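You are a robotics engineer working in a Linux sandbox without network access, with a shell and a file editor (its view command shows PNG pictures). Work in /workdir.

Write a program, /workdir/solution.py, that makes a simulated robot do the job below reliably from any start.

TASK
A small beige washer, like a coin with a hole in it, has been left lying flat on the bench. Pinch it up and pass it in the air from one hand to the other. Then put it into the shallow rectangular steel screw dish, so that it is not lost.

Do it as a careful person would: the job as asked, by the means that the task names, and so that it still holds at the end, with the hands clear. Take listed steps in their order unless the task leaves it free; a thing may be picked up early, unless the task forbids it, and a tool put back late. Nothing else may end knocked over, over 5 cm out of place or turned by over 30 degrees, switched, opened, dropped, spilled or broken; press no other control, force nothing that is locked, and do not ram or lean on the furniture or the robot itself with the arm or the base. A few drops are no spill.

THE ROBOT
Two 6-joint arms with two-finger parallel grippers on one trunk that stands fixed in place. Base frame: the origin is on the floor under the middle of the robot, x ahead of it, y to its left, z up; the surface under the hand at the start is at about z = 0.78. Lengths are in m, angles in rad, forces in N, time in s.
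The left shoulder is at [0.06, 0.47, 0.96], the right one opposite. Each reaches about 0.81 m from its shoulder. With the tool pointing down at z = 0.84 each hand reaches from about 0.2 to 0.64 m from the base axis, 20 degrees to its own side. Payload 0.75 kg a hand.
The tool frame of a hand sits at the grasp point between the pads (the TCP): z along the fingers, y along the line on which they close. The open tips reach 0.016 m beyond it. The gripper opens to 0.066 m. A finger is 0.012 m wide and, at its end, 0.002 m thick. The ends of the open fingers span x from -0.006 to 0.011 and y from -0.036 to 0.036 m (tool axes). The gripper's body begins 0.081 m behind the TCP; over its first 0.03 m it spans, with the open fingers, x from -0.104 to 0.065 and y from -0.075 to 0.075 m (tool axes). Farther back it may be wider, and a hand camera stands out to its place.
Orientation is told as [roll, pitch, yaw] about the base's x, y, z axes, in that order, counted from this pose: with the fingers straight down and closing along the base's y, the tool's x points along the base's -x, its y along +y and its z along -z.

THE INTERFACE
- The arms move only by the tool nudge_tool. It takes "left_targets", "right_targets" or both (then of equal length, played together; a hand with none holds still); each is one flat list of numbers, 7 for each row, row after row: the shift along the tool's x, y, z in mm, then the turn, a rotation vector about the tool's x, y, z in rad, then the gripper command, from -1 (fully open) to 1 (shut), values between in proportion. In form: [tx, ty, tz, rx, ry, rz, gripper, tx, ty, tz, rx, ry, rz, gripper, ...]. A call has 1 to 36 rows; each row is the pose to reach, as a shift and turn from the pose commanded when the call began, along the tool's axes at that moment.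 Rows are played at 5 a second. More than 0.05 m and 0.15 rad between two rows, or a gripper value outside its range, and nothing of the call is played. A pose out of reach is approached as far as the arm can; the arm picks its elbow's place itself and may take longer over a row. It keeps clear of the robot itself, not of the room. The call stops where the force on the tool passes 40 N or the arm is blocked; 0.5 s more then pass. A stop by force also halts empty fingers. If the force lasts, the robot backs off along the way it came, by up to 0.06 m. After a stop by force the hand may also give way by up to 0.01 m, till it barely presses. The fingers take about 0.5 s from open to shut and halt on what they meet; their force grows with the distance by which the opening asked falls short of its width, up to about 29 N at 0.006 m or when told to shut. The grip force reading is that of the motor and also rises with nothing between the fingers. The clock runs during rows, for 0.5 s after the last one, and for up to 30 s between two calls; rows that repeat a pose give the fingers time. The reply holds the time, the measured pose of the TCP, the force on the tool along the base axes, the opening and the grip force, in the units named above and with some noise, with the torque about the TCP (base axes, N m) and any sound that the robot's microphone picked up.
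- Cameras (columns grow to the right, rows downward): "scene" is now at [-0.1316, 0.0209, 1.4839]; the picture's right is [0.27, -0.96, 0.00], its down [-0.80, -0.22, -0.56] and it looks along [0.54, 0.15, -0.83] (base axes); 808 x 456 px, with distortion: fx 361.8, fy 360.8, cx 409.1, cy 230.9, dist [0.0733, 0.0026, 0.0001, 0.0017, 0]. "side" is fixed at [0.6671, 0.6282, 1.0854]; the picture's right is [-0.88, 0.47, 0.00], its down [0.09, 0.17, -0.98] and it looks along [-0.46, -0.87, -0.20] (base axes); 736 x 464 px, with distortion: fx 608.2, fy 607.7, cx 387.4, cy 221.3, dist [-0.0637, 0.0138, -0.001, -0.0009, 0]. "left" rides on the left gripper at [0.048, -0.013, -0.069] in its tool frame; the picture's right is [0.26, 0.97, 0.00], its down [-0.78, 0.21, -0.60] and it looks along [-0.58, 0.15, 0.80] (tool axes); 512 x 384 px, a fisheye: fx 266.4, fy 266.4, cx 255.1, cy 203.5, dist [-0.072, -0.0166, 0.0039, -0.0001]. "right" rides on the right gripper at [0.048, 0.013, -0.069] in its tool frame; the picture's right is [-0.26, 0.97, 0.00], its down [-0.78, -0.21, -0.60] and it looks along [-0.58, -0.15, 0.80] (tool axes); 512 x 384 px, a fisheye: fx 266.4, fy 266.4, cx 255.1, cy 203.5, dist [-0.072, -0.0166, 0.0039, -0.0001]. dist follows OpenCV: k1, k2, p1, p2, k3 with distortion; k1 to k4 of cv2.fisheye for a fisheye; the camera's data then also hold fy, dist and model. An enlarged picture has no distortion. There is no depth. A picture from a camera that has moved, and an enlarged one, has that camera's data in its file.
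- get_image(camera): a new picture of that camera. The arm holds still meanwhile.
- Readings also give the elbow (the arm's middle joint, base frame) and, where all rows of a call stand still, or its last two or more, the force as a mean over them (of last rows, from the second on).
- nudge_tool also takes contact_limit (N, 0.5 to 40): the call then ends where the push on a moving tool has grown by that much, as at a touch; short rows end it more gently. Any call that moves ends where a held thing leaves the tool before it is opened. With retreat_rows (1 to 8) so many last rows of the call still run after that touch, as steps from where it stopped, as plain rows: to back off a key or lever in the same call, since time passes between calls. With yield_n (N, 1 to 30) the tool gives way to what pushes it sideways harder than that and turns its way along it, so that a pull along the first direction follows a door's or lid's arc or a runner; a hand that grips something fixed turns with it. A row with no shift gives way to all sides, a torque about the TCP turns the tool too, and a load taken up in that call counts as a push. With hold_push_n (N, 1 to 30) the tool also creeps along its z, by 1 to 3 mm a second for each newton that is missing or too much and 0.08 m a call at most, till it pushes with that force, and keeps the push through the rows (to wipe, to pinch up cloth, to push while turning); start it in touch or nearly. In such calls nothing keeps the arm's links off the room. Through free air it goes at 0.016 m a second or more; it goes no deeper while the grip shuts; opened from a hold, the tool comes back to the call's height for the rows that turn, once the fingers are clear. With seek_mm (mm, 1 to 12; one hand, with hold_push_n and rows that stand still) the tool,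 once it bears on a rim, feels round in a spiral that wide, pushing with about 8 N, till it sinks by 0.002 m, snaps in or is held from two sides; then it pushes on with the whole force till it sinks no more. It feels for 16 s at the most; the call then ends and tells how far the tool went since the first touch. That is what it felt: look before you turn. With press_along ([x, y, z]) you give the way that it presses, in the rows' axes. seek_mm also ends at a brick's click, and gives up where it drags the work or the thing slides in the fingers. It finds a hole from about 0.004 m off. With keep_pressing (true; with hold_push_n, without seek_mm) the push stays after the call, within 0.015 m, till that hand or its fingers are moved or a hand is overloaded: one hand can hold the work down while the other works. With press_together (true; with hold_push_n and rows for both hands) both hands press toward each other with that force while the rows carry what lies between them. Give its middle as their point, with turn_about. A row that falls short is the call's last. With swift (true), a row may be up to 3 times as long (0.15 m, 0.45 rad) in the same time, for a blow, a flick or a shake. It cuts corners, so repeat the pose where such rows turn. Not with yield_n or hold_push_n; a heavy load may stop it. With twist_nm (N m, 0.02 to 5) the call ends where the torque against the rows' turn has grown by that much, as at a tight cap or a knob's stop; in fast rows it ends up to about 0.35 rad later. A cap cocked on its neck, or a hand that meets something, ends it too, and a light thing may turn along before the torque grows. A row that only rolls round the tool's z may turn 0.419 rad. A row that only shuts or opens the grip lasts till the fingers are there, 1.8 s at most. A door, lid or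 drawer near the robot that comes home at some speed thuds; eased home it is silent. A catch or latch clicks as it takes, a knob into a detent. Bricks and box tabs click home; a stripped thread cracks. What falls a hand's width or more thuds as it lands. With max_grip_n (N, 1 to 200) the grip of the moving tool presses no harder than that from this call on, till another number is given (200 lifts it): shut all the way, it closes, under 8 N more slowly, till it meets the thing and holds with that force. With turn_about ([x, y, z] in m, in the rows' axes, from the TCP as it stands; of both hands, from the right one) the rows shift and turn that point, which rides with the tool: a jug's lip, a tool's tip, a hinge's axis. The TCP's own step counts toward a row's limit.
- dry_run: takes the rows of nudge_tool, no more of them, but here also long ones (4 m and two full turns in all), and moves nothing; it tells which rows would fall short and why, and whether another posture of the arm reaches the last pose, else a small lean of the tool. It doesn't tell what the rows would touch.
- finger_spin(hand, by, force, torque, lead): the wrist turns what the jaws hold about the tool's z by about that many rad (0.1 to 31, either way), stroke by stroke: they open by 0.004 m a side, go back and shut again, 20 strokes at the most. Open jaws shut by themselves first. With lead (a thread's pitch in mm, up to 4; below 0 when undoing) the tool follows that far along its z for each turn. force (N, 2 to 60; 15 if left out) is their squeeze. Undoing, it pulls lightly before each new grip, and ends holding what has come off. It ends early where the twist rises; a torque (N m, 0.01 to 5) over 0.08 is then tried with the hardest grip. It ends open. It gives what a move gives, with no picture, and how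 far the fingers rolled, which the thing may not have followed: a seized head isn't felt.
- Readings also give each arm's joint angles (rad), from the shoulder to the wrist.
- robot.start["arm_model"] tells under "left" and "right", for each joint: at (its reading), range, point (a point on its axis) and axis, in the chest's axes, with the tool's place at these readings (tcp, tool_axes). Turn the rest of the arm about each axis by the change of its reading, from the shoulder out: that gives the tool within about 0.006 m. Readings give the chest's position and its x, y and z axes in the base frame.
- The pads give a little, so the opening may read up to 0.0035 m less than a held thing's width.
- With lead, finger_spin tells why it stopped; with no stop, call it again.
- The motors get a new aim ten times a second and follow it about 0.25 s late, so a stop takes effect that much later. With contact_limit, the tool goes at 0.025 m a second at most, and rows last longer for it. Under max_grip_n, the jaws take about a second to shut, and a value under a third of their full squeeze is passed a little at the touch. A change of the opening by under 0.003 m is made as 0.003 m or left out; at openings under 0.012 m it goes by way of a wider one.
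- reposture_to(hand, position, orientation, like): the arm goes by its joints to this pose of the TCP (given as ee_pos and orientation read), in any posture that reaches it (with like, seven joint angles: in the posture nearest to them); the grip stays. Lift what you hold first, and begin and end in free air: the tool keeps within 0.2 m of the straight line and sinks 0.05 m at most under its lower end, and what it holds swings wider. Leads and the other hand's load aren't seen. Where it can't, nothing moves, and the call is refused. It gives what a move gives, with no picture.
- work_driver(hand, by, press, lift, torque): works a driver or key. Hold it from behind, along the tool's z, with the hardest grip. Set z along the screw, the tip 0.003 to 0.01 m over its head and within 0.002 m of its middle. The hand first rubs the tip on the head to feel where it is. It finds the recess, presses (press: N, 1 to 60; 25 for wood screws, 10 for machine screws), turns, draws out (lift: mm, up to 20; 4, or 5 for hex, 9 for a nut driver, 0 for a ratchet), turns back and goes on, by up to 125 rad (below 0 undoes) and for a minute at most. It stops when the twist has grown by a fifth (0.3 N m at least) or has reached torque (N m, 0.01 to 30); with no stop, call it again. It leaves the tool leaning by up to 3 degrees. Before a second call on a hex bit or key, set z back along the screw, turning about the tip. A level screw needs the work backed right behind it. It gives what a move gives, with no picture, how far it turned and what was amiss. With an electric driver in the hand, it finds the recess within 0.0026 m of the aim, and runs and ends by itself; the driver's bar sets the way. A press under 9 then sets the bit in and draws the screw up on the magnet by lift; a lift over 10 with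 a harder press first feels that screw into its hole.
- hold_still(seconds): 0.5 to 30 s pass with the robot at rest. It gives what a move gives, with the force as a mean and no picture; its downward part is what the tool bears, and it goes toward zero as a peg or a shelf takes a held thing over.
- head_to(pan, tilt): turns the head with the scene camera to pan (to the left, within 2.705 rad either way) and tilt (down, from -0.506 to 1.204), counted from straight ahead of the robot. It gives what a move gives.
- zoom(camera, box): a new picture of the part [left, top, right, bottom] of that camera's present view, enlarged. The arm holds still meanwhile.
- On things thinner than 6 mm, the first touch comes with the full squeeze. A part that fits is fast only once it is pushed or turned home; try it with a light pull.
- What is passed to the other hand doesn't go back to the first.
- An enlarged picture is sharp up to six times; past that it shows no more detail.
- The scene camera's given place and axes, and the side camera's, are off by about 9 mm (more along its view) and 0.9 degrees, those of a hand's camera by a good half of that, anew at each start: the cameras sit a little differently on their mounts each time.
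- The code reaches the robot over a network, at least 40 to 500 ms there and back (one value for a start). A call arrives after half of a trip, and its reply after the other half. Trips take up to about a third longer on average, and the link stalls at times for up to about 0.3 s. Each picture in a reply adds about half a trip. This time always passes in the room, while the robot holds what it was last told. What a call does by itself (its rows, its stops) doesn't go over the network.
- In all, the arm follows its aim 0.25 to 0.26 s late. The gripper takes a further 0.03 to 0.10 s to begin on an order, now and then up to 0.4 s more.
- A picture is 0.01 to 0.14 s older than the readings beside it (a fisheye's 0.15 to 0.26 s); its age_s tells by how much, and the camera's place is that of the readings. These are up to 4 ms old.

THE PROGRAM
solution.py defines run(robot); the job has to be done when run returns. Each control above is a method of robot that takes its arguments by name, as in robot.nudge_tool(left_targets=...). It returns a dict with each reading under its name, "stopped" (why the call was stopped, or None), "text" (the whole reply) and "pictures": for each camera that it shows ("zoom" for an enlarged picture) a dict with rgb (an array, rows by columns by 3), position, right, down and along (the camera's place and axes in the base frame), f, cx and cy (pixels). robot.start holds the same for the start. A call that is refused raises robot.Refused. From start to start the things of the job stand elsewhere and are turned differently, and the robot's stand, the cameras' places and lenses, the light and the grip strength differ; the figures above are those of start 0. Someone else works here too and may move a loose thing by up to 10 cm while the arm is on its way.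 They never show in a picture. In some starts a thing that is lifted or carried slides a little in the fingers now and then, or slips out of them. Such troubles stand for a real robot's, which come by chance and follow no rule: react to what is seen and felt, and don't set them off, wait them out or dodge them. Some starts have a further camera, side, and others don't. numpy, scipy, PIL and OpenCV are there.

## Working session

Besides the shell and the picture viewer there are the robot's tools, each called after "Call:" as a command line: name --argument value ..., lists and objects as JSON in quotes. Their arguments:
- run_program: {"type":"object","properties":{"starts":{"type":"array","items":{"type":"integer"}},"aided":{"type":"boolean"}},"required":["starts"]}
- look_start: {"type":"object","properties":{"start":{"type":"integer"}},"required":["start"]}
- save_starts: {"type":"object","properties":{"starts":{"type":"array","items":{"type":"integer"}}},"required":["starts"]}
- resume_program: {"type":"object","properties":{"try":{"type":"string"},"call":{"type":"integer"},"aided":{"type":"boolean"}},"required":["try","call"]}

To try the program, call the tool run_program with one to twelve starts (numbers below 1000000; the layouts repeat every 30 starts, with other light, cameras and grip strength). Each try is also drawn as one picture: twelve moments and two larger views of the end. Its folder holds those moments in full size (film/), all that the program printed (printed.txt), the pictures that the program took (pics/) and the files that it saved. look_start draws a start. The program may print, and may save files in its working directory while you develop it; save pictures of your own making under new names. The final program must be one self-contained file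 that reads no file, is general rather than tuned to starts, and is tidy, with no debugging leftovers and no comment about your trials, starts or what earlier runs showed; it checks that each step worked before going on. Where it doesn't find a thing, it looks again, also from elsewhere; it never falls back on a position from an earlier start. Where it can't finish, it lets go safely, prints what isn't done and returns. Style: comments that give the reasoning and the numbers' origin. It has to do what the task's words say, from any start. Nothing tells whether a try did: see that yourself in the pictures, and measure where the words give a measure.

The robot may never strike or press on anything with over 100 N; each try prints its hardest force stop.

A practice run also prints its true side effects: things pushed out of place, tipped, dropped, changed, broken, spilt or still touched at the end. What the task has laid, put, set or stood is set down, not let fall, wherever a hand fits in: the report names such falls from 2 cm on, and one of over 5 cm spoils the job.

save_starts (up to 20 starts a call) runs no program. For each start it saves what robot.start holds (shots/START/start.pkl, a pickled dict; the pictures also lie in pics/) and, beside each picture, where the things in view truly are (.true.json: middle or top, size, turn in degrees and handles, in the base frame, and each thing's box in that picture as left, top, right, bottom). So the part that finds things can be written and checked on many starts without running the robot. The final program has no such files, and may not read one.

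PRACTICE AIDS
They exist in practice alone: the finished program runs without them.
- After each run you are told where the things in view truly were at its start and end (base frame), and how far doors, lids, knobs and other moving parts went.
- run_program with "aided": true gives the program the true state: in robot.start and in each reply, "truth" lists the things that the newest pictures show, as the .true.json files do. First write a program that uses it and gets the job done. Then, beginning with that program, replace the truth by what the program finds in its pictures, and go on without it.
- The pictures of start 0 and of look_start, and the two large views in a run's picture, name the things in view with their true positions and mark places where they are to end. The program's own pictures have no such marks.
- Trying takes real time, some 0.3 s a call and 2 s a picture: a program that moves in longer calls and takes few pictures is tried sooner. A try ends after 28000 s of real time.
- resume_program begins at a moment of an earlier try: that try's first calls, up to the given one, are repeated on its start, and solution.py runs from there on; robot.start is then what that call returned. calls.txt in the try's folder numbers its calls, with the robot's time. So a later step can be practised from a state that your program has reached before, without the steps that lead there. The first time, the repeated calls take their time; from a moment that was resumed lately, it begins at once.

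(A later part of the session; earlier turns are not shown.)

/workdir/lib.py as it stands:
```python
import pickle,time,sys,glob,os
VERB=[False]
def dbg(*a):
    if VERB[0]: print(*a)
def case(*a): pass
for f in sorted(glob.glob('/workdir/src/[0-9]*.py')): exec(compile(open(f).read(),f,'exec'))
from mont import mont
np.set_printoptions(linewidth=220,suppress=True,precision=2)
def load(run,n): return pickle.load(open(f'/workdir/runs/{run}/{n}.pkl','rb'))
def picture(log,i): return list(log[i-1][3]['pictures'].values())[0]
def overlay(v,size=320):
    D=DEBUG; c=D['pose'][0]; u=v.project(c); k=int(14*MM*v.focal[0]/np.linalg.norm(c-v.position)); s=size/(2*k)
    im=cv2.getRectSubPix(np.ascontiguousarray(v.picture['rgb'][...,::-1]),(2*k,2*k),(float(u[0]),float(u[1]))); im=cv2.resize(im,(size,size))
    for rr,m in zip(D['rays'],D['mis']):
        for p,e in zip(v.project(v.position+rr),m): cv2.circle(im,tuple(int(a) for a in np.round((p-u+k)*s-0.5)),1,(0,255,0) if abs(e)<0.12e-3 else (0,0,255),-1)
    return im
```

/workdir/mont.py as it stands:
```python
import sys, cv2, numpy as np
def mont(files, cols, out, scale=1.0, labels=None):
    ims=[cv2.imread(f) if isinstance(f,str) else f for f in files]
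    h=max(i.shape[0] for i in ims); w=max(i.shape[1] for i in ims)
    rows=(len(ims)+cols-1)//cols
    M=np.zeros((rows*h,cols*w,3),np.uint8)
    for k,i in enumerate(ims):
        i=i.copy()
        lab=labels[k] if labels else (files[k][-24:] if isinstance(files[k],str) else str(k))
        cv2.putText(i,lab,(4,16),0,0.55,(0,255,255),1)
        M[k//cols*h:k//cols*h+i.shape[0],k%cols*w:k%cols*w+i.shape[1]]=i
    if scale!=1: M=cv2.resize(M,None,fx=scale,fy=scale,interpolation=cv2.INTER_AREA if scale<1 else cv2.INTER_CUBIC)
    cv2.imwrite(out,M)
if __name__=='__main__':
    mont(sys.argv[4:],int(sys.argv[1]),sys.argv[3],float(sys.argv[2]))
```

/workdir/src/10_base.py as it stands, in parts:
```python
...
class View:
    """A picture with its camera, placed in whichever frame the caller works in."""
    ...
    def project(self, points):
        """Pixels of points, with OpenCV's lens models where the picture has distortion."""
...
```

```bash
cd /workdir && cat src/70_job.py
```

```text
# --------------------------------------------------------------------------
# The job
# --------------------------------------------------------------------------

class Job:
    """Each step checks its result and raises Setback if it's wrong; `run` then goes on from what is so."""

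    def __init__(self, robot):
        self.robot = robot
        readings = dict(robot.start)
        self.hands = [Hand(robot, readings, name) for name in SIDE]
        self.obstacles = None
        self.dish = self.dish_heading = None   # the middle of its rim, and its long side's direction
        self.washer = None      # where it lies: the middle of its underside
        self.holed = True       # whether the face toward the hand that picks or holds it shows the hole
        self.held = None        # in the holding hand's tool frame: that face's middle and normal
        self.taker = None       # the hand that it has been passed to

    def other(self, hand):
        return self.hands[hand is self.hands[0]]

    def holder(self):
        return next((hand for hand in self.hands if hand.holds_washer()), None)

    def dish_floor(self):
        return self.dish + (DISH_FLOOR - DISH_HEIGHT) * UP

    def in_dish(self, point):
        return np.all(np.abs((point - self.dish) @ frame(UP, heading(self.dish_heading)))[:2] < DISH_SIZE / 2 - 8 * MM)

    # ---- Finding things ----

    def park(self, hand):
        """Takes a hand up and aside, out of the head's view and the other hand's way."""
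        goal = hand.posture(np.array([0.25, 0.3 * SIDE[hand.name], 1.1]), FINGERS_DOWN)
        if self.obstacles is None:
            position, axes = hand.pose()
            hand.move(hand.posture(np.r_[position[:2], 1.1], axes), goal, pace=40 * MM)
        elif np.abs(goal - hand.joints()).max() > 0.1:
            travel(hand, goal, self.obstacles, pace=40 * MM)

    def survey(self):
        """Finds the dish, the washer and the obstacles with the head's camera."""
        for hand in self.hands:
            self.park(hand)
        self.robot.head_to(pan=0.0, tilt=0.95)
        whole = View(self.robot.get_image(camera="scene")["pictures"]["scene"])
        corners = SEARCH_MIDDLE + np.array([[1, 1, 0], [1, -1, 0], [-0.8, 0.9, 0], [-0.8, -0.9, 0]]) * np.r_[SEARCH_HALF_SIZE, 0]
        view = View(zoom(self.robot, "scene", whole, corners))
        case('survey')  #dbg
        score, self.dish, self.dish_heading = find_dish(view, SEARCH_MIDDLE + DISH_HEIGHT * UP, 0.28, np.radians(np.arange(0, 180, 6)))
        candidates = ring_candidates(Plan(view, SEARCH_MIDDLE + WASHER_THICKNESS * UP, np.eye(3), SEARCH_HALF_SIZE, MM), 5)
        dbg('survey', candidates, score, self.dish, self.dish_heading)  #dbg
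        for score, point, holed in candidates:
            if score < 0.15:
                close = View(zoom(self.robot, "scene", whole, square_about(whole, point, 50 * MM)))
                case('scene', point, holed, score)  #dbg
                if fit_washer(close, point, UP, 4 * MM, holed) is None:
                    continue
            self.washer, self.holed = point - WASHER_THICKNESS * UP, holed
            self.obstacles = Obstacles(view, self.dish, self.dish_heading, self.washer)
            return
        raise Setback("the washer isn't to be seen")

    def calibrate(self, hand):
        for x, y in ((0.35, 0.06), (0.33, -0.02), (0.29, 0.12), (0.39, 0.12)):
            if hand.mount is None:
                travel(hand, hand.posture(np.array([x, y * SIDE[hand.name], 0.97]), FINGERS_DOWN), self.obstacles, 40 * MM)
                hand.measure_mount()
        if hand.mount is None:
            raise Setback(f"the {hand.name} camera doesn't make out its fingertips")

    def sight_washer(self, hand, doubt):
        """Measures the lying washer from a hand. Its face is level, which shows the hand's true tilt."""
        found = hand.measure_washer(self.washer + WASHER_THICKNESS * UP, UP, doubt, self.holed)
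        if found is None:
            raise Setback("the washer is no longer where it was")
        position, axes = hand.pose()
        righting = turn_between(found[1], UP)
        hand.skew = hand.skew @ axes.T @ righting @ axes
        self.washer = position + righting @ (found[0] - position) - WASHER_THICKNESS * UP

    def sight_dish(self, hand, half_size):
        view = hand.look()
        case('dish', view.position, view.axes, self.dish, self.dish_heading)  #dbg
        score, dish, angle = find_dish(view, self.dish, half_size, self.dish_heading + np.radians([-8, -4, 0, 4, 8]), np.arange(-24, 25, 6) * MM)
        dbg('dish', score, dish * 1e3, angle)  #dbg
        if score < 0.5:
            raise Setback("the dish is no longer where it was")
        self.dish, self.dish_heading = dish, angle

    # ---- Picking up ----

    def pick_up(self):
        """Chooses the hand, such that the other one has the easier reach to the dish, and picks."""
        choices = []
        for hand in [self.taker] if self.taker else self.hands:
            cost, reach = choose_reach(hand, self.washer, self.obstacles)
            if not self.taker:
                cost += 0.4 * choose_reach(self.other(hand), self.dish_floor(), self.obstacles)[0]
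            choices.append((cost, hand, reach))
        dbg('plans', [(c, h.name, r and np.degrees(r.lean)) for c, h, r in choices])  #dbg
        _, hand, reach = min(choices, key=lambda choice: choice[0])
        if reach is None:
            raise Setback("the washer lies out of reach")
        self.calibrate(self.other(hand))
        self.park(self.other(hand))
        self.calibrate(hand)
        self.approach(hand, reach)
        self.land(hand, reach)
        self.pinch(hand)

    def approach(self, hand, reach):
        hand.set_opening(PICKING_OPENING)
        travel(hand, hand.posture(reach.position(self.washer, FIRST_LOOK), reach.axes), self.obstacles)
        self.sight_washer(hand, 45 * MM)
        hand.move(hand.posture(reach.position(self.washer, 55 * MM), reach.axes))
        self.sight_washer(hand, 10 * MM)
        hand.move(lifted(hand.posture(reach.position(self.washer), reach.axes), 0.035))
        self.sight_washer(hand, 8 * MM)

    def land(self, hand, reach):
        """Sets the fingertips on the bench on either side of the washer."""
        for _ in range(5):
            # The last stretch is the shoulder's alone; the wrist makes up for what that would miss.
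            for _ in range(4):
                landing = hand.steered(reach.foot, self.washer, [SHOULDER, ROLL, PITCH])
                off = [joint for joint in (ROLL, PITCH) if abs(landing - hand.joints())[joint] > 0.004]
                if not off:
                    break
                hand.trim(landing, off)
            # Aiming 6 mm below the bench presses the tips on it with a few newtons.
            hand.move(lifted(landing, -0.011), joints=[SHOULDER], pace=6 * MM, touching=True)
            self.sight_washer(hand, 5 * MM)
            position, axes = hand.pose()
            miss = (self.washer - position - axes @ reach.foot) @ frame(UP, axes[:, 0])
            dbg('landed miss', miss * 1e3, 'roll', np.degrees(axes[2, 1]), 'z', self.washer[2], 'lean', np.degrees(reach.lean))  #dbg
            if np.all(np.abs(miss) < np.array([2.2, 3.5, 1.8]) * MM):
                return
            hand.lift(0.03)
            self.sight_washer(hand, 6 * MM)
        raise Setback("the fingertips didn't come down beside the washer")

    def pinch(self, hand):
        position, axes = hand.pose()
        # The fingers centre it between them.
        self.held = (self.washer + WASHER_THICKNESS * UP - position) @ axes * [1, 0, 1], UP @ axes
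        hand.set_opening(0.0)
        hand.lift(0.1)
        dbg('lifted', hand.opening)  #dbg
        self.check_hold(hand)

    def check_hold(self, hand):
        """Makes sure that the washer is in the fingers, and measures where, in case it slid."""
        if not hand.holds_washer():
            raise Setback(f"the washer isn't in the {hand.name} hand")
        position, axes = hand.pose()
        found = hand.measure_washer(position + axes @ self.held[0], axes @ self.held[1], 5 * MM, self.holed)
        if found:
            self.held = (found[0] - position) @ axes, found[1] @ axes

    # ---- Passing ----

    def pass_over(self, giver, taker):
        posture, axes = choose_meeting(giver, taker, *self.held, self.obstacles)
        travel(giver, posture, self.obstacles)
        self.check_hold(giver)
        position, giver_axes = giver.pose()
        normal = -giver_axes @ self.held[1]
        face = position + giver_axes @ self.held[0] + WASHER_THICKNESS * normal

        def sight(doubt):
            found = taker.measure_washer(face, normal, doubt, not self.holed)
            if found is None:
                raise Setback("the taking hand doesn't see the washer")
            return found

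        # At first the washer is kept to the camera's side, where no finger can hide it.
        taker.set_opening(TAKING_OPENING)
        travel(taker, taker.posture(face - axes @ (TIP + [15 * MM, 0, STAND_OFF]), axes), self.obstacles)
        face, normal = sight(35 * MM)
        for back in (30 * MM, 12 * MM):
            axes = frame(-normal, axes[:, 0])
            taker.move(taker.posture(face - axes @ (TIP + [0, 0, back]), axes))
            face, normal = sight(9 * MM)
        # The waist sets the depth and the wrist the rest; the run-ups come from outside.
        point, joints = TIP - [0, 0, TAKING_DEPTH], [WAIST, ROLL, PITCH]
        levers = taker.forward(taker.joints(), point)[2][:3].T
        for _ in range(8):
            goal = taker.steered(point, face, joints)
            off = np.abs(goal - taker.joints()) * np.linalg.norm(levers, axis=1) > 0.8 * MM
            taker.trim(goal, np.nonzero(off)[0], np.copysign(1, levers @ axes[:, 2]))
            face, normal = sight(5 * MM)
            position, axes = taker.pose()
            miss = (face - position) @ axes - point
            dbg('meeting miss', miss * 1e3)  #dbg
            if np.all(np.abs(miss) < np.array([1.4, 1.8, 1.8]) * MM):
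                break
        else:
            raise Setback("the hands didn't line up")
        taker.set_opening(0.0)
        dbg('taken', taker.opening, giver.opening)  #dbg
        if not taker.holds_washer():
            raise Setback("the taking hand didn't get hold of the washer")
        giver.set_opening(FULL_OPENING)
        if taker.holds_washer():
            self.taker, self.holed = taker, not self.holed
            self.held = (face - position) @ axes * [1, 0, 1], normal @ axes
        self.withdraw(giver)
        self.check_hold(taker)

    def withdraw(self, hand):
        """Draws an empty hand back along its fingers, then parks it."""
        position, axes = hand.pose()
        hand.move(hand.posture(position - axes[:, 2] * STAND_OFF, axes), pace=12 * MM)
        self.park(hand)

    # ---- Putting down ----

    def put_down(self, hand):
        reach = choose_reach(hand, self.dish_floor(), self.obstacles)[1]
        if reach is None:
            raise Setback("the dish is out of reach")
        travel(hand, hand.posture(reach.position(self.dish_floor(), FIRST_LOOK), reach.axes), self.obstacles)
        self.sight_dish(hand, 0.11)
        hand.move(hand.posture(reach.position(self.dish_floor(), 65 * MM), reach.axes))
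        self.sight_dish(hand, 0.08)
        if DEBUG.pop('bench', 0): self.dish = self.dish + DEBUG['shift']  #dbg
        hand.move(lifted(hand.posture(reach.position(self.dish_floor()), reach.axes), 0.04))
        self.check_hold(hand)
        self.set_down(hand)
        position, axes = hand.pose()
        self.washer = position + axes @ reach.foot
        dbg('released at', self.washer * 1e3, 'floor', self.dish_floor() * 1e3)  #dbg
        case('floor', self.washer)  #dbg
        hand.move(hand.posture(reach.position(self.washer, 65 * MM), reach.axes) if False else lifted(hand.joints(), 0.1), joints=[SHOULDER], pace=12 * MM)
        self.sight_dish(hand, 0.08)
        found = hand.measure_washer(self.washer + WASHER_THICKNESS * UP, UP, 20 * MM, self.holed)
        dbg('in dish', found and ((found[0] - self.dish) * 1e3, self.in_dish(found[0])))  #dbg
        if found is None or not self.in_dish(found[0]):
            raise Setback("the washer isn't seen in the dish")

    def set_down(self, hand):
        """Lowers the fingertips in steps of 9 mm till something bears them, and lets go."""
        goal = hand.joints()
        for _ in range(12):
            goal = lifted(goal, -0.015)
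            hand.move(goal, joints=[SHOULDER], pace=6 * MM, touching=True)
            if goal[SHOULDER] - hand.joints()[SHOULDER] > 0.016:
                hand.set_opening(26 * MM)
                return
        raise Setback("the fingertips met nothing on their way down")

    def run(self):
        for _ in range(DEBUG.get('tries', 3)):
            try:
                if self.holder() is None:
                    self.survey()
                    if self.taker and self.in_dish(self.washer):
                        return
                    self.pick_up()
                if self.taker is None:
                    self.pass_over(self.holder(), self.other(self.holder()))
                self.put_down(self.taker)
                self.park(self.taker)
                return
            except Setback as setback:
                print("Setback:", setback)
                dbg('SETBACK', setback)  #dbg
        print("Not done")


def run(robot):
    Job(robot).run()
```

View /workdir/start0/pics/000_scene.png

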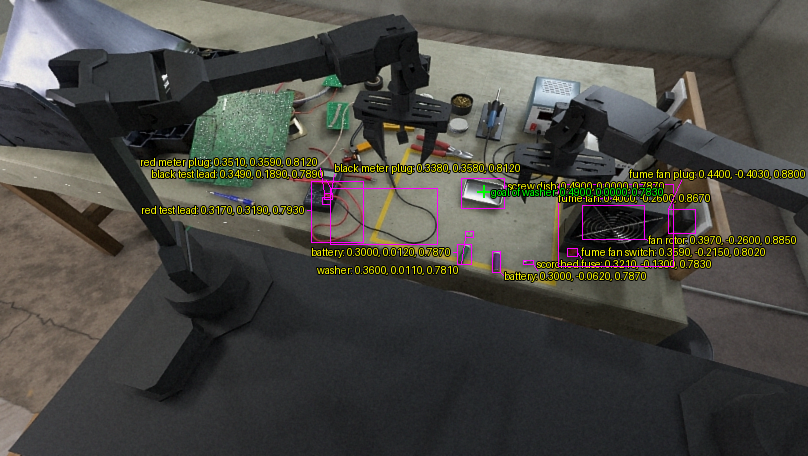

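View /workdir/start0/pics/000_side.png

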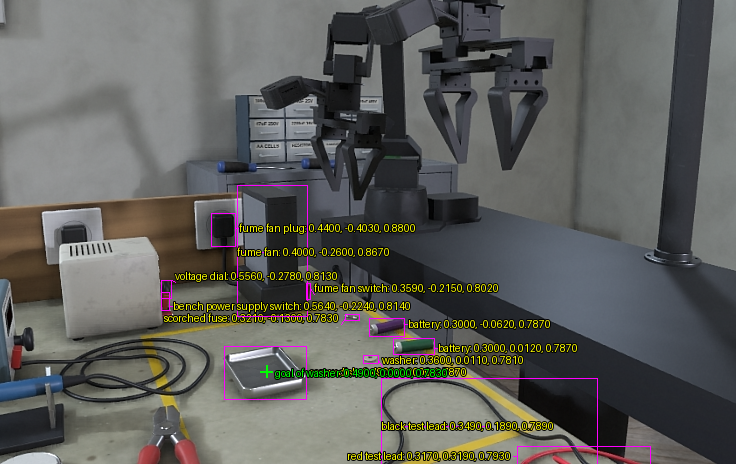

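```bash
cd /workdir && ls runs && ls runs/010_start7 && cat sheet.py xlib.py ld.py t_dish.py && cut -c1-220 runs/009_start3/dbg.txt | head -120
```

```text
003_start0
004_start0
004_start1
005_start0
006_start0
007_start15
007_start2
007_start3
007_start7
007_start8
007_start9
008_start2
008_start3
009_start2
009_start3
010_start15
010_start2
010_start7
010_start8
calls.txt
cases.pkl
dbg.txt
film
film.png
log.pkl
pics
printed.txt
solution.py
start.pkl
import sys
from ld import *
def sheet(run,sel=None,cols=5,w=320,out='v/a.png'):
    L=pickle.load(open(f'runs/{run}/log.pkl','rb')); ims=[];lab=[]
    for i,(n,t,k,o) in enumerate(L):
        for c,p in o.get('pictures',{}).items():
            if sel and not (sel[0]<=i+1<=sel[1]): continue
            im=bgr(p); s=w/max(im.shape[:2]); ims.append(cv2.resize(im,None,fx=s,fy=s,interpolation=cv2.INTER_AREA)); lab.append(f"{i+1} {k['camera']}")
    mont(ims,cols,out,1.0,lab)
if __name__=='__main__':
    a=sys.argv; sheet(a[1],(int(a[2]),int(a[3])) if len(a)>3 else None,int(a[4]) if len(a)>4 else 5,int(a[5]) if len(a)>5 else 320,a[6] if len(a)>6 else 'v/a.png')
import numpy as np, cv2, pickle, time
from scipy.spatial.transform import Rotation as Rot
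R0=np.diag([-1.,1.,-1.])
def rpy2R(o): return Rot.from_euler('xyz',o).as_matrix()@R0
def R2rpy(R): return Rot.from_matrix(R@R0.T).as_euler('xyz')
class X:
    def __init__(s,robot):
        s.r=robot; s.last=robot.start; s.log=[]; s.grip={'left':-1,'right':-1}
    def call(s,name,tag='',**k):
        o=getattr(s.r,name)(**k)
        s.log.append((name,tag,k,o))
        if 'left_ee_pos' in o: s.last=o
        return o
    def pose(s,h): return np.array(s.last[h+'_ee_pos']),rpy2R(s.last[h+'_orientation'])
    def rows(s,h,p,R,g=None,step=0.03,astep=0.12,hold=0):
        p0,Rc=s.pose(h)
        d=Rc.T@(np.array(p)-p0); w=Rot.from_matrix(Rc.T@R).as_rotvec()
        n=int(max(1,np.ceil(np.linalg.norm(d)/step),np.ceil(np.linalg.norm(w)/astep)))
        if g is not None: s.grip[h]=g
        return [[*(d*1000*min(1,(i+1)/n)),*(w*min(1,(i+1)/n)),s.grip[h]] for i in range(n+hold)]
    def go(s,h,p,R=None,g=None,step=0.03,astep=0.12,hold=0,**k):
        if R is None: R=s.pose(h)[1]
        rows=s.rows(h,p,R,g,step,astep,hold)
        o=s.call('nudge_tool',**{h+'_targets':[float(v) for r in rows for v in r]},**k)
        p1,R1=s.pose(h)
        print('go',h,np.round(p,4),'err mm',np.round((p1-p)*1000,1),'rot',np.round(Rot.from_matrix(R1@R.T).as_rotvec(),3),'F',o[h+'_wrist_force'],'op',o[h+'_opening'],o[h+'_gripper_force'],'t',o['clock'],o['stopped'])
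        return o
    def rel(s,h,d=(0,0,0),w=(0,0,0),g=None,n=1,hold=0,**k):
        if g is not None: s.grip[h]=g
        p0,Rc=s.pose(h)
        rows=[[*(np.array(d,float)*min(1,(i+1)/n)),*(np.array(w,float)*min(1,(i+1)/n)),s.grip[h]] for i in range(n+hold)]
        o=s.call('nudge_tool',**{h+'_targets':[float(v) for r in rows for v in r]},**k)
        p1,R1=s.pose(h)
        print('rel',h,d,w,'moved',np.round(Rc.T@(p1-p0)*1000,1),np.round(Rot.from_matrix(Rc.T@R1).as_rotvec(),3),'at',p1,'F',o[h+'_wrist_force'],'op',o[h+'_opening'],o[h+'_gripper_force'],'t',o['clock'],o['stopped'])
        return o
    def pic(s,c,tag=''): return s.call('get_image',tag,camera=c)['pictures'][c]
    def zoom(s,c,box,tag=''):
        H,W=s.r.start['pictures'][c]['rgb'].shape[:2]; box=np.clip(box,0,[W,H,W,H])
        return s.call('zoom',tag,camera=c,box=[int(round(b)) for b in box])['pictures']['zoom']
    def save(s): pickle.dump(s.log,open('log.pkl','wb'))
def project(c,P):
    P=np.atleast_2d(P)-c['position']; Q=P@np.array([c['right'],c['down'],c['along']]).T
    K=np.array([[c['f'],0,c['cx']],[0,c.get('fy',c['f']),c['cy']],[0,0,1.]])
    if c.get('model')=='fisheye':
        return cv2.fisheye.projectPoints(Q[None],np.zeros(3),np.zeros(3),K,np.array(c['dist'],float))[0].reshape(-1,2)
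    return cv2.projectPoints(Q,np.zeros(3),np.zeros(3),K,np.array(c.get('dist',np.zeros(5)),float))[0].reshape(-1,2)
def truth(o,name):
    for t in o.get('truth',[]) if isinstance(o.get('truth'),list) else o['truth'].get('things',[]):
        if t['name']==name and 'centre' in t: return np.array(t['centre'])
class JX(X):
    """tracks the commanded pose"""
    def __init__(s,robot):
        X.__init__(s,robot)
        s.K={h:Kin(robot.start,h) for h in('left','right')}
        s.cmd={h:s.K[h].fk(s.K[h].at) for h in s.K}; s.qc={h:s.K[h].at.copy() for h in s.K}
    def q(s,h):
        K=s.K[h]; qr=np.array(s.last[h+'_joint angles'])[K.idx]; p,R=s.pose(h); q=qr.copy()
        for i in range(2):
            p1,R1,J,_=K.fk(q,True)
            A=np.vstack([J[:3]/1e-4,J[3:]/1.5e-3,np.eye(6)/8e-4]); b=np.r_[(p-p1)/1e-4,Rot.from_matrix(R@R1.T).as_rotvec()/1.5e-3,(qr-q)/8e-4]
            q=q+np.linalg.lstsq(A,b,rcond=None)[0]
        return q
    def play(s,h,poses,tag='',**k):
        p0,Rc=s.cmd[h]
        rows=[[*(Rc.T@(p-p0)*1000),*Rot.from_matrix(Rc.T@R).as_rotvec(),s.grip[h]] for p,R in poses]
        o=s.call('nudge_tool',tag,**{h+'_targets':[float(v) for r in rows for v in r]},**k)
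        s.cmd[h]=poses[-1]
        for p,R in poses: s.qc[h]=s.K[h].ik(p,R,s.qc[h])[0]
        return o
    def line(s,h,p,R,step=0.03,astep=0.12,hold=0,n=None,**k):
        p0,Rc=s.cmd[h]; w=Rot.from_matrix(Rc.T@R).as_rotvec(); p=np.array(p,float)
        n=n or int(max(1,np.ceil(np.linalg.norm(p-p0)/step),np.ceil(np.linalg.norm(w)/astep)))
        return s.play(h,[(p0+(p-p0)*min(1,(i+1)/n),Rc@Rot.from_rotvec(w*min(1,(i+1)/n)).as_matrix()) for i in range(n+hold)],**k)
    def jmove(s,h,q,n=1,hold=0,**k):
        q0=s.qc[h]
        return s.play(h,[s.K[h].fk(q0+(q-q0)*min(1,(i+1)/n)) for i in range(n+hold)],**k)
import pickle,cv2,numpy as np
from mont import mont
def pics(run,tag=None):
    out=[]
    for name,t,k,o in pickle.load(open(f'runs/{run}/log.pkl','rb')):
        for c,p in o.get('pictures',{}).items():
            if tag is None or t in tag: out.append((t,k.get('camera'),p,o))
    return out
def bgr(p): return np.ascontiguousarray(p['rgb'][...,::-1])
import time,sys
for f in ('10_base','20_tips','30_washer','40_dish'): exec(open(f'src/{f}.py').read())
from ld import *
from xlib import truth
np.set_printoptions(linewidth=220,suppress=True,precision=2)
SEARCH_MIDDLE=np.array([0.45,0,0.78]); SEARCH_HALF_SIZE=np.array([0.24,0.34])
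ims=[]
for s in(2,3,7,8,9,15):
    st=pickle.load(open(f'shots/{s}/start.pkl','rb'))
    import json
    T={t['name']:t for t in json.load(open(f'shots/{s}/pics/000_scene.true.json'))['things'] if 'top' in t}
    D=np.array(T['screw dish']['top'])+[0,0,0.011]
    for t,h,c,o in pics(f'007_start{s}',('wide','h130','h70','other')):
        v=View(c); t0=time.time()
        if t=='wide':
            r=find_dish(v,SEARCH_MIDDLE+DISH_HEIGHT*UP,0.3,np.radians(np.arange(0,180,5)))
            r2=find_dish(v,SEARCH_MIDDLE+DISH_HEIGHT*UP,0.3,np.radians(np.arange(0,70,5)))
            W=ring_candidates(Plan(v,SEARCH_MIDDLE+3*MM*UP,np.eye(3),SEARCH_HALF_SIZE,MM),1)[0][0]
            ob=Obstacles(v,r[1],r[2],W); im=ob.plan.rgb[...,::-1].astype(np.uint8).copy()
            im[ob.masks[0]]=(0,255,0); im[ob.masks[1]]=(0,0,255); im[~ob.plan.valid]//=3
            ims.append(cv2.resize(np.ascontiguousarray(im.transpose(1,0,2)[::-1,::-1]),None,fx=1.5,fy=1.5))
        else:
            r=find_dish(v,D,0.11,np.radians(np.arange(82,99,4)),np.arange(-24,25,6)*MM)
            r2=find_dish(v,D,0.11,np.radians(np.arange(22,69,8)),np.arange(-24,25,12)*MM)
        print(s,t,'%.2f %.2f'%(r[0],r2[0]),(r[1]-D)*1000,np.degrees(r[2]),'%.1fs'%(time.time()-t0))
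mont(ims,3,'v/a.png')
print(st['arm_model']['left']['range'],st['arm_model']['right']['range'])
[1]   move left err mrad [-11.357 -33.476   7.7    13.586  -9.866 -10.902] tip [-2.613  2.265  6.167] F [6.8, -7.5, 7.6]
[2]   move right err mrad [ -5.846 -22.861  -3.939  -0.559  -4.167  -9.851] tip [ 0.078 -2.088  6.948] F [7.1, 8.5, 9.0]
[5] survey [(array([ 0.358, -0.062,  0.783]), 0.25717402), (array([ 0.619, -0.275,  0.783]), 0.092404194), (array([ 0.619, -0.307,  0.783]), 0.071737476)] 0.8558 [0.491 0.005 0.794] 1.571
[5] plans [(2.5050277855694754, -25.0), (0.022706500804009367, 0.0), (2.885438842178381, -20.0), (3.2187804216043583, -25.0)] 1
[7]   move left err mrad [-0.594 -8.717  7.316 -2.137 -1.959  0.881] tip [-0.041  1.373  2.291] F [-11.3, 16.8, -2.9]
[8]  mount left [-0.57 -0.03 -0.87]
[9]   move left err mrad [  6.903 -16.996  -0.936   8.805  -0.212   7.097] tip [-3.879 -1.396  4.584] F [7.6, -8.4, 6.2]
[11]   move right err mrad [ 0.877 -2.654  7.373  4.889 -5.131  4.946] tip [-1.675  0.215 -0.793] F [-11.0, -17.0, -0.8]
[12]  mount right [-9.24 -2.34 19.1 ]
[13] first look [(array([ 0.355, -0.063,  0.783]), 0.25403547)]
[14]    guess 0.9443 [-1.    0.09  7.49]
[14]    fit 72 128 [ 1.28 -0.05 -6.68 -0.01  0.  ]
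[14]    seen (array([  3.606,  -1.168, 121.393]), array([  0.629,   0.363, -57.291]))
[15]   move right err mrad [ 0.422  4.365  1.674 -5.506  2.467  5.042] tip [-0.257 -1.853 -2.639] F [1.8, 0.9, 4.5]
[16]    guess 0.945 [-1.85  0.28  4.54]
[16]    fit 72 131 [ 1.52  0.05 -4.64 -0.   -0.  ]
[16]    seen (array([ 1.944,  2.503, 60.44 ]), array([  0.32 ,  -0.711, -57.29 ]))
[17]   move right err mrad [ 0.     6.006 -9.644  1.361 11.253  6.084] tip [-0.452  0.367 -0.43 ] F [3.1, 3.6, 5.3]
[18]    guess 0.9356 [-1.51  0.07  3.53]
[18]    fit 72 125 [ 1.61 -0.05 -3.79 -0.   -0.  ]
[18]    seen (array([ 1.88 , -0.366, 37.831]), array([  0.589,  -0.334, -57.292]))
[19]   move right err mrad [ 0.    -0.     0.     3.591 -1.948 -0.   ] tip [ 1.758  3.933 21.288] F [3.7, 5.8, 2.1]
[20]   move right err mrad [-0.    -0.     0.    -0.422 12.263 -0.   ] tip [ 2.726  3.383 20.978] F [-7.3, -10.5, 1.8]
[21]   move right err mrad [ 0.    -0.    -0.     3.861 -2.058 -0.   ] tip [ 3.806  6.615 20.965] F [-0.6, -1.4, 1.3]
[22]   move right err mrad [ -0.   -10.31   0.     0.     0.     0.  ] tip [0.525 1.496 5.055] F [-5.4, -8.4, 8.9]
[23]    guess 0.8448 [-0.  0.  0.]
[23]    fit 72 125 [ 0.04 -0.16 -0.12  0.    0.  ]
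[23]    seen (array([ 1.768, -0.12 , 12.149]), array([  0.624,  -0.419, -57.291]))
[23] landed miss [-0.77  0.09  0.84] roll -0.4192 z 0.7804
[24] shut 0.0164 26
[25]   move right err mrad [ 0.    9.78  0.   -0.    0.    0.  ] tip [-1.318 -2.34  -5.668] F [3.6, 5.3, -6.2]
[25] lifted 0.0164
[26]    guess 0.7624 [0.6  0.3  0.05]
[26]    fit 72 103 [-0.19 -0.08  0.53 -0.01  0.  ]
[26]    seen (array([ 1.281,  0.123, 11.602]), array([  1.296,  -0.075, -57.281]))
[26]    meeting 34.41 0.14 0 0 -1
[26]    meeting 34.41 0.14 0 0 1
[26]    meeting 4.725 0.14 0 0.4 -1
[26]    meeting 3.012 0.14 0.06 0.4 -1
[26]    meeting 1.663 0.14 0.12 0 -1
[26]    meeting 1.52 0.19 0.12 0 -1
[27]   move right err mrad [ 3.033 11.445  3.464 -4.244 -9.955  4.276] tip [ -1.299   0.504 -11.047] F [3.0, 2.9, 2.9]
[28]   move left err mrad [ 3.562  5.055 -5.256  6.02  12.546  9.008] tip [ 0.089 -1.353  2.2  ] F [1.0, 0.6, 4.3]
[29]    guess 0.8409 [18.78 12.21  4.63]
[29]    fit 0 59 [ 1.33 -3.45 -1.3  -0.07  0.03]
[29]    seen (array([-11.333, -14.694,  65.83 ]), array([  1.508,   4.181, -57.123]))
[30]   move left err mrad [  1.982   1.359 -10.246   2.639   2.154   2.054] tip [ 2.093 -1.315  2.432] F [-10.3, 4.9, 5.1]
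[31]    guess 0.8225 [-0.89 -0.13 -1.5 ]
[31]    fit 0 65 [ 0.42 -1.3  -0.84  0.02  0.  ]
[31]    seen (array([ 0.799,  5.272, 45.701]), array([  1.116,  -1.1  , -57.274]))
[32]   move left err mrad [ 1.572  0.    -4.734  0.096  2.991  4.509] tip [ 0.303 -0.906  0.925] F [-8.8, 5.5, 5.2]
[33]    guess 0.7561 [-2.44  2.22  1.24]
[33]    fit 0 66 [ 0.84 -2.48 -1.35  0.    0.  ]
[33]    seen (array([ 3.089,  2.035, 27.204]), array([  0.221,  -0.138, -57.295]))
[34]   move left err mrad [ 0.508 -0.    -0.     0.834  0.207  0.   ] tip [ 0.367 -0.324  0.663] F [-2.8, 3.1, 3.7]
[35]    guess 0.7052 [-1.98  1.28  0.42]
[35]    fit 0 66 [ 0.69 -1.23 -1.14  0.01 -0.01]
[35]    seen (array([2.631, 2.114, 7.931]), array([ -0.252,  -1.476, -57.276]))
[35] meeting miss [ 0.13  2.11 -0.57]
[36]   move left err mrad [ 0.512  0.     0.     1.22  -0.    -0.   ] tip [ 0.42  -0.085 -1.054] F [-4.8, 1.8, 2.6]
[37]    guess 0.7641 [-0.3  -0.02  0.  ]
[37]    fit 0 66 [ 0.31  0.03 -0.38  0.   -0.  ]
[37]    seen (array([ 3.239, -0.169,  8.378]), array([ -0.278,  -0.605, -57.292]))
[37] meeting miss [ 0.74 -0.17 -0.12]
[38] taken 0.0164 0.0164
[42]   move right err mrad [ 2.507 -0.936  0.819 -4.194 -9.744  7.682] tip [-0.837  0.596 -1.906] F [9.3, 12.6, -7.7]
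[42] given 0.0164 0.0402
[44]   move right err mrad [ -2.437  -7.074  -4.151   4.293 -10.117  -0.471] tip [1.309 1.583 3.075] F [-5.6, -3.9, -6.4]
[45]   move left err mrad [-0.509  4.042 -4.835 -2.111 -4.241  0.1  ] tip [ 1.759 -0.919 -0.35 ] F [-8.9, 11.1, 0.7]
[46] dish 0.8754 [490.85 -12.06 788.  ] 1.501
[47]   move left err mrad [ 0.037  0.931  2.292 -3.207 -7.46  -0.133] tip [ 0.904 -0.227 -0.871] F [-14.9, 17.8, 1.1]
[48] dish 0.6949 [489.35 -10.56 794.  ] 1.571
[49]   move left err mrad [ 0.     2.8   -2.307  2.761  0.4    0.   ] tip [-0.562 -0.678 -0.996] F [-16.0, 18.1, 2.8]
[51]   move left err mrad [ 0.    1.95 -0.   -0.   -0.   -0.  ] tip [ 1.397 -0.447  0.403] F [-13.8, 16.9, 2.2]
[51] down [482.05  -3.23 793.2 ]
[52]   move left err mrad [ 0.   -8.89 -0.    0.    0.    0.  ] tip [ 1.15  -2.498  7.684] F [-15.2, 18.1, 7.0]
[52] down [480.91  -3.14 788.21]
[53]   move left err mrad [ -0.    -17.022  -0.     -0.     -0.      0.   ] tip [ 3.263 -3.395 12.6  ] F [-13.3, 15.6, 10.0]
[53] down [481.84  -3.89 788.1 ]
[56]   move left err mrad [ 0.    20.213  0.     0.    -0.    -0.   ] tip [ -3.709   2.472 -16.403] F [10.6, -11.4, -6.6]
[58]   move left err mrad [ -6.833 -29.609   6.274   3.014  -2.362  -6.903] tip [-2.524  3.692  5.562] F [9.7, -7.4, 5.1]
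[59]   move right err mrad [-3.46   1.265  4.584  4.056  4.184 -0.471] tip [-1.163 -1.054 -1.676] F [2.0, 0.0, 5.8]
[62] survey [(array([ 0.619, -0.275,  0.783]), 0.092521116), (array([ 0.619, -0.307,  0.783]), 0.073026024), (array([ 0.246, -0.211,  0.783]), 0.0677722)] 0.8589 [0.491 0.006 0.794] 1.571
[62] cpu 25.49
```

```bash
cd /workdir && for s in 2 7 8 15; do echo == $s; grep -n "STOP\|SETBACK" runs/010_start$s/dbg.txt | cut -c1-200; done; python3 -c "
from lib import *
for s in (2,7,8,15):
    L=load(f'010_start{s}','log')
    for i,(n,t,k,o) in enumerate(L):
        if 'reach' in o.get('text','') : print(s,i+1,n,len(k.get('left_targets',k.get('right_targets',[])))//7,o['text'][:260].replace('\n',' | '))
"
```

```text
== 2
59:[42] STOP clock: 97.4
82:[43] SETBACK the right arm was stopped: stopped in row 26 (right hand): the force on the tool passed its limit at 40 N (the readings are from after the stop); the commanded pose is now the measured
104:[53] STOP clock: 115.1
127:[54] SETBACK the right arm was stopped: it fell short
149:[64] STOP clock: 128.8
172:[65] SETBACK the right arm was stopped: it fell short
194:[75] STOP clock: 146.3
217:[76] SETBACK the right arm was stopped: stopped in row 23 (right hand): the force on the tool passed its limit at 40 N (the readings are from after the stop); the commanded pose is now the measure
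== 7
105:[68] SETBACK the washer isn't seen in the dish
118:[77] SETBACK the washer isn't to be seen
119:[78] STOP clock: 143.3
140:[79] SETBACK the left arm was stopped: it fell short
153:[88] SETBACK the washer isn't to be seen
== 8
24:[23] SETBACK the washer is no longer where it was
83:[55] STOP clock: 151.4
105:[56] SETBACK the right arm was stopped: it fell short
130:[66] STOP clock: 168.9
153:[67] SETBACK the right arm was stopped: stopped in row 24 (right hand): the force on the tool passed its limit at 40 N (the readings are from after the stop); the commanded pose is now the measure
187:[80] SETBACK the taking hand doesn't see the washer
== 15
20:[21] SETBACK the washer is no longer where it was
63:[46] SETBACK the taking hand doesn't see the washer
77:[51] SETBACK the taking hand doesn't see the washer
91:[56] SETBACK the taking hand doesn't see the washer
2 53 nudge_tool 36 clock: 115.1 | left_ee_pos: [0.3767, 0.0698, 1.0184] | left_orientation: [-1.498, 0.806, -0.248] | left_wrist_force: [-4.4, 2.0, 2.8] | left_torque: [-0.13, 0.07, -0.07] | left_opening: 0.0162 | left_gripper_force: 26.8 | left_joint angles: [0.51, 0.457, 0.0, 1.733, 1.651, 
2 64 nudge_tool 36 clock: 128.8 | left_ee_pos: [0.3744, 0.0697, 1.0243] | left_orientation: [-1.506, 0.791, -0.249] | left_wrist_force: [7.8, -3.3, -4.2] | left_torque: [-0.02, 0.07, -0.1] | left_opening: 0.0162 | left_gripper_force: 27.0 | left_joint angles: [0.511, 0.442, 0.0, 1.742, 1.658,
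7 65 nudge_tool 3 clock: 130.2 | left_ee_pos: [0.4145, -0.0134, 0.8085] | left_orientation: [0.0, -0.401, -0.78] | left_wrist_force: [6.3, -9.3, 0.4] | left_mean force: [6.44, -9.7, 0.98] | left_torque: [0.28, 0.14, 0.05] | left_opening: 0.0262 | left_gripper_force: 0.0 | left_joint angles: [0
8 55 nudge_tool 14 clock: 151.4 | left_ee_pos: [0.3737, 0.1307, 1.0342] | left_orientation: [-1.601, 0.782, -0.416] | left_wrist_force: [6.0, -2.6, -4.9] | left_torque: [0.13, -0.08, 0.05] | left_opening: 0.0163 | left_gripper_force: 24.5 | left_joint angles: [0.379, 0.429, 0.0, 1.778, 1.58, 
```

```bash
cd /workdir && python3 -c "
from lib import *
L=load('010_start7','log')
p=picture(L,72); print(p['rgb'].shape,p['f']); cv2.imwrite('v/a.png',p['rgb'][...,::-1]); v=View(p); print(v.project(np.array([0.407,-0.014,0.783])))
"
```

```text
(455, 808, 3) 1049.8
[422.76 261.05]
```

View /workdir/v/a.png

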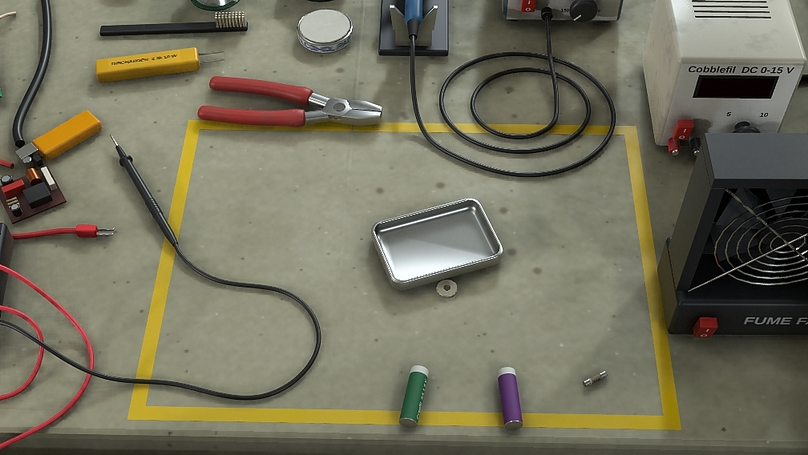

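```bash
cd /workdir && python3 -c "
from lib import *
L=load('010_start7','log')
ims=[];lab=[]
p=picture(L,72); ims.append(cv2.resize(p['rgb'][258:318,417:477,::-1],(360,360),interpolation=cv2.INTER_CUBIC)); lab.append('72')
for i in range(60,78):
    if L[i-1][3].get('pictures') and i!=72 and i!=71:
        im=picture(L,i)['rgb'][...,::-1]; s=360/max(im.shape[:2]); ims.append(cv2.resize(im,None,fx=s,fy=s,interpolation=cv2.INTER_AREA)); lab.append(str(i))
mont(ims[:8],4,'v/a.png',1.0,lab[:8])
t=L[64][3]['text']; print(t[t.find('head'):][:900])
print(L[64][2])
"; sed -n 92,118p runs/010_start7/dbg.txt | cut -c1-330
```

```text
head pan, tilt: [0.002, 0.948]
{'left_targets': [0.0, 0.0, 0.0, 0.0, 0.0, 0.0, 0.21212121212121204, 0.0, 0.0, 0.0, 0.0, 0.0, 0.0, 0.21212121212121204, 0.0, 0.0, 0.0, 0.0, 0.0, 0.0, 0.21212121212121204]}
[61] dish 0.6032 [495.  -9. 776.] 1.571
[62]   move left err mrad [ -8.461   2.729 -12.905  -4.795  11.958  -1.146] tip [5.693 2.258 1.955] F [14.8, -17.9, -0.6]
[63]    guess 0.6159 [-0.25  0.28 -0.2 ]
[63]    fit 0 90 [ 0.07 -0.07 -0.17  0.01 -0.  ]
[63]    seen (array([2.713, 0.007, 7.546]), array([  6.072,  -0.263, -56.972]))
[64]   move left err mrad [  0.    -18.814   0.     -0.     -0.      0.   ] tip [ 1.197 -2.061  8.739] F [-2.5, 5.7, 12.7]
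[65] released at [415.13 -14.02 790.92] floor [405.  -9. 765.]
[66]   move left err mrad [  0.    -30.571   0.     -0.     -0.      0.   ] tip [-10.232   5.358 -10.35 ] F [11.2, -14.8, -6.0]
[67] dish 0.5312 [447.01  -6.13 788.  ] 1.71
[68]    guess 0.8528 [ -9.29  -0.88 -10.45]
[68]    fit 0 77 [ 0.32 -0.44 -0.69  0.03  0.02]
[68]    seen (array([42.37 ,  0.033, 63.107]), array([-28.794,   0.734, -49.53 ]))
[68] in dish (array([-40.848,  -9.209,  -5.22 ]), False)
[68] SETBACK the washer isn't seen in the dish
[69]   move left err mrad [  -6.891 -113.083  161.382    8.313 -100.866   -3.202] tip [-15.856  13.934 -20.962] F [8.8, -9.2, 6.4]
[72] survey [(0.1151971, array([ 0.558, -0.205,  0.783]), False), (0.10453664, array([0.484, 0.326, 0.783]), False), (0.10048291, array([ 0.58 , -0.301,  0.783]), True), (0.09493953, array([ 0.517, -0.09 ,  0.783]), False), (0.086021915, array([ 0.509, -0.283,  0.783]), False)] 0.9194 [ 0.419 -0.026  0.794] 1.885
[73]    guess 0.1815 [-4.21  5.6   2.79]
[73]    fit 0 13 [-0.46  1.32 -0.39 -0.08 -0.27]
[74]    guess 0.3314 [-1.87 -4.3   2.84]
[74]    fit 0 27 [ 1.92  1.02 -2.34 -0.1   0.16]
[75]    guess 0.2035 [ 3.03 -0.86 -2.71]
[75]    fit 19 2 [ 1.56  0.55 -1.09 -0.   -0.01]
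[76]    guess 0.183 [ 2.1  -0.98 -2.95]
[76]    fit 0 15 [ 1.48  0.26 -0.14 -0.11  0.01]
[77]    guess 0.2736 [-3.76  0.54  2.83]
[77]    fit 0 20 [-168.7    74.74  193.3    -0.43    0.15]
[77] SETBACK the washer isn't to be seen
```

View /workdir/v/a.png

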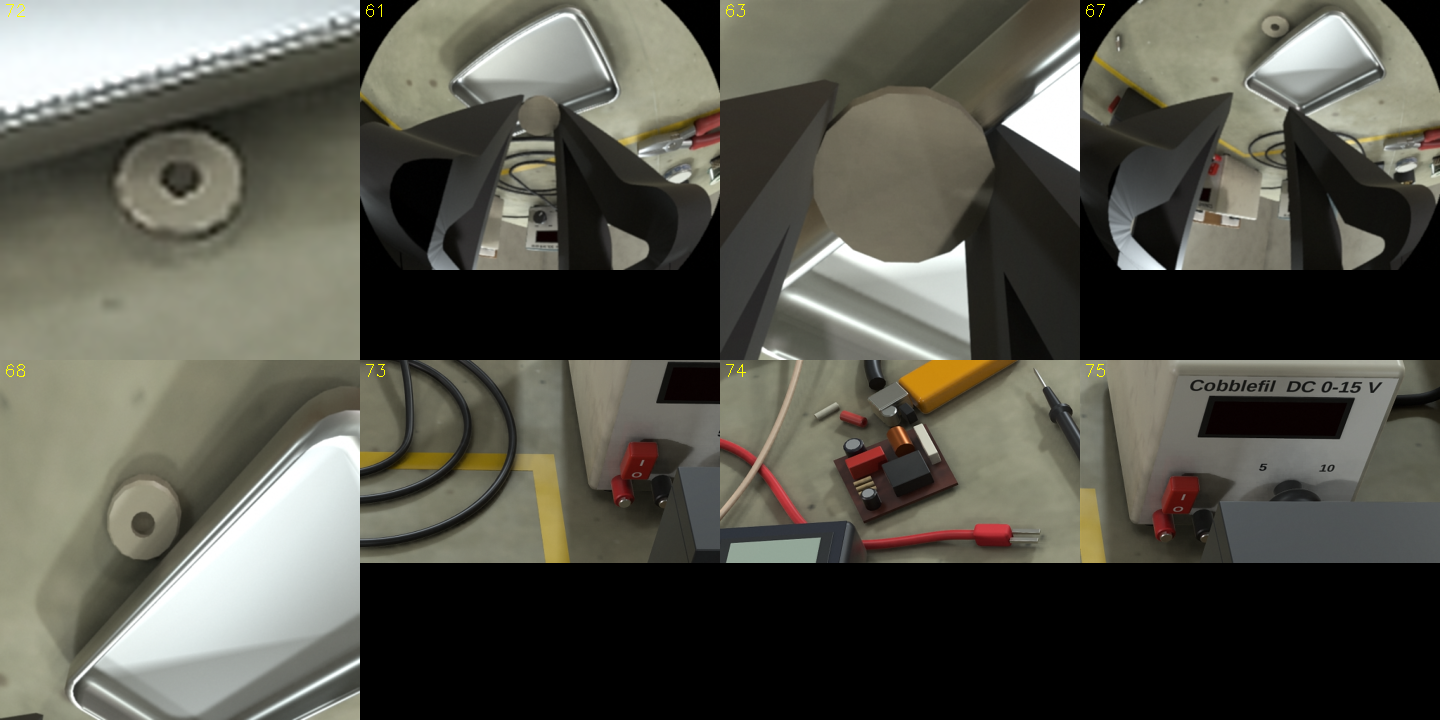

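```bash
cd /workdir && python3 -c "
from lib import *
L=load('010_start7','log')
t=L[64][3]['text']; i=t.find('reach'); print(t[max(0,i-300):i+200])
for i in (62,64,65,66,69): o=L[i-1][3]; print(i,o['left_joint angles'],o['left_ee_pos'],o['left_orientation'],o['left_wrist_force'],[k for k in o if 'left' not in k and 'right' not in k])
for i in (64,66): print(np.array(L[i-1][2]['left_targets']).reshape(-1,7))
print(load('010_start7','start')['arm_model']['left'])
"
```

```text
ientation: [0.0, -0.401, -0.78]
left_wrist_force: [6.3, -9.3, 0.4]
left_mean force: [6.44, -9.7, 0.98]
left_torque: [0.28, 0.14, 0.05]
left_opening: 0.0262
left_gripper_force: 0.0
left_joint angles: [0.962, 0.791, 0.0, 1.251, -0.108, 0.707, 0.25]
left_elbow: [0.2061, 0.261, 1.1287]
left hand out of reach, approached as far as the arm can: row 1 (row 1: the arm can't take that pose from this posture; short by 0.0 m and 0.052 rad)
right_ee_pos: [0.2456, -0.3061, 1.0983]
right_orientation: [-0.063,
62 [0.96, 0.794, 0.0, 1.241, -0.099, 0.728, 0.241] [0.4144, -0.0123, 0.8083] [-0.002, -0.388, -0.78] [14.8, -17.9, -0.6] ['stopped', 'text', 'clock', 'chest position', 'chest axes', 'head pan, tilt', 'truth', 'pictures']
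64 [0.962, 0.791, 0.0, 1.251, -0.108, 0.714, 0.25] [0.414, -0.0122, 0.808] [0.002, -0.394, -0.78] [-2.5, 5.7, 12.7] ['stopped', 'text', 'clock', 'chest position', 'chest axes', 'head pan, tilt', 'truth', 'pictures']
65 [0.962, 0.791, 0.0, 1.251, -0.108, 0.707, 0.25] [0.4145, -0.0134, 0.8085] [0.0, -0.401, -0.78] [6.3, -9.3, 0.4] ['stopped', 'text', 'clock', 'chest position', 'chest axes', 'head pan, tilt', 'truth', 'pictures']
66 [0.972, 0.66, 0.0, 1.354, -0.131, 0.614, 0.281] [0.411, -0.0177, 0.8586] [-0.027, -0.524, -0.77] [11.2, -14.8, -6.0] ['stopped', 'text', 'clock', 'chest position', 'chest axes', 'head pan, tilt', 'truth', 'pictures']
69 [0.723, -0.449, 0.0, 1.944, 0.009, 1.593, 0.726] [0.2336, 0.3146, 1.0791] [-0.04, -0.035, 0.003] [8.8, -9.2, 6.4] ['stopped', 'text', 'clock', 'chest position', 'chest axes', 'head pan, tilt', 'truth', 'pictures']
[[ 3.32  0.3   4.48 -0.    0.01  0.    1.  ]
 [ 6.69  0.6   8.93 -0.    0.02  0.    1.  ]
 [10.09  0.92 13.34 -0.    0.03  0.    1.  ]
 [13.53  1.24 17.73 -0.01  0.04  0.    1.  ]
 [16.4   1.52 21.32 -0.01  0.04  0.    1.  ]
 [19.29  1.79 24.9  -0.01  0.05  0.    1.  ]
 [19.29  1.79 24.9  -0.01  0.05  0.    1.  ]]
[[ -6.5   -0.56  -9.01   0.    -0.02  -0.     0.21]
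 [-12.85  -1.09 -18.14   0.01  -0.04  -0.     0.21]
 [-19.02  -1.59 -27.39   0.01  -0.05  -0.     0.21]
 [-24.56  -2.01 -35.98   0.01  -0.07  -0.     0.21]
 [-29.96  -2.4  -44.67   0.02  -0.09  -0.01   0.21]
 [-35.21  -2.76 -53.45   0.02  -0.1   -0.01   0.21]
 [-40.32  -3.09 -62.31   0.02  -0.12  -0.01   0.21]
 [-45.28  -3.38 -71.25   0.02  -0.14  -0.01   0.21]
 [-50.1   -3.65 -80.28   0.03  -0.15  -0.01   0.21]
 [-50.1   -3.65 -80.28   0.03  -0.15  -0.01   0.21]]
{'at': [0.74787, 0.29758, 0.0, 1.43867, -0.00035, 1.41686, 0.74578], 'range': [[-3.05433, 3.05433], [-1.81514, 1.22173], [0.0, 0.0], [0.03491, 3.10669], [-3.05433, 3.05433], [-1.8326, 2.19911], [-3.05433, 3.05433]], 'point': [[0.06, 0.47, -0.048], [0.06, 0.47, 0.0], [0.06, 0.47, 0.0], [0.1662, 0.3714, 0.2693], [0.3109, 0.2373, 0.2364], [0.3832, 0.1702, 0.2199], [0.3823, 0.171, 0.1152]], 'axis': [[0.0, 0.0, -1.0], [0.6801, 0.7331, 0.0], [0.0, 0.0, 0.0], [0.6801, 0.7331, 0.0], [-0.7231, 0.6708, 0.1648], [0.6801, 0.7331, 0.0003], [0.0083, -0.0081, 0.9999]], 'slides': [False, False, False, False, False, False, False], 'tcp': [0.3816, 0.1718, 0.0202], 'tool_axes': [[-1.0, 0.0014, 0.0075], [0.0014, 1.0, 0.0081], [-0.0075, 0.0081, -0.9999]]}
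```

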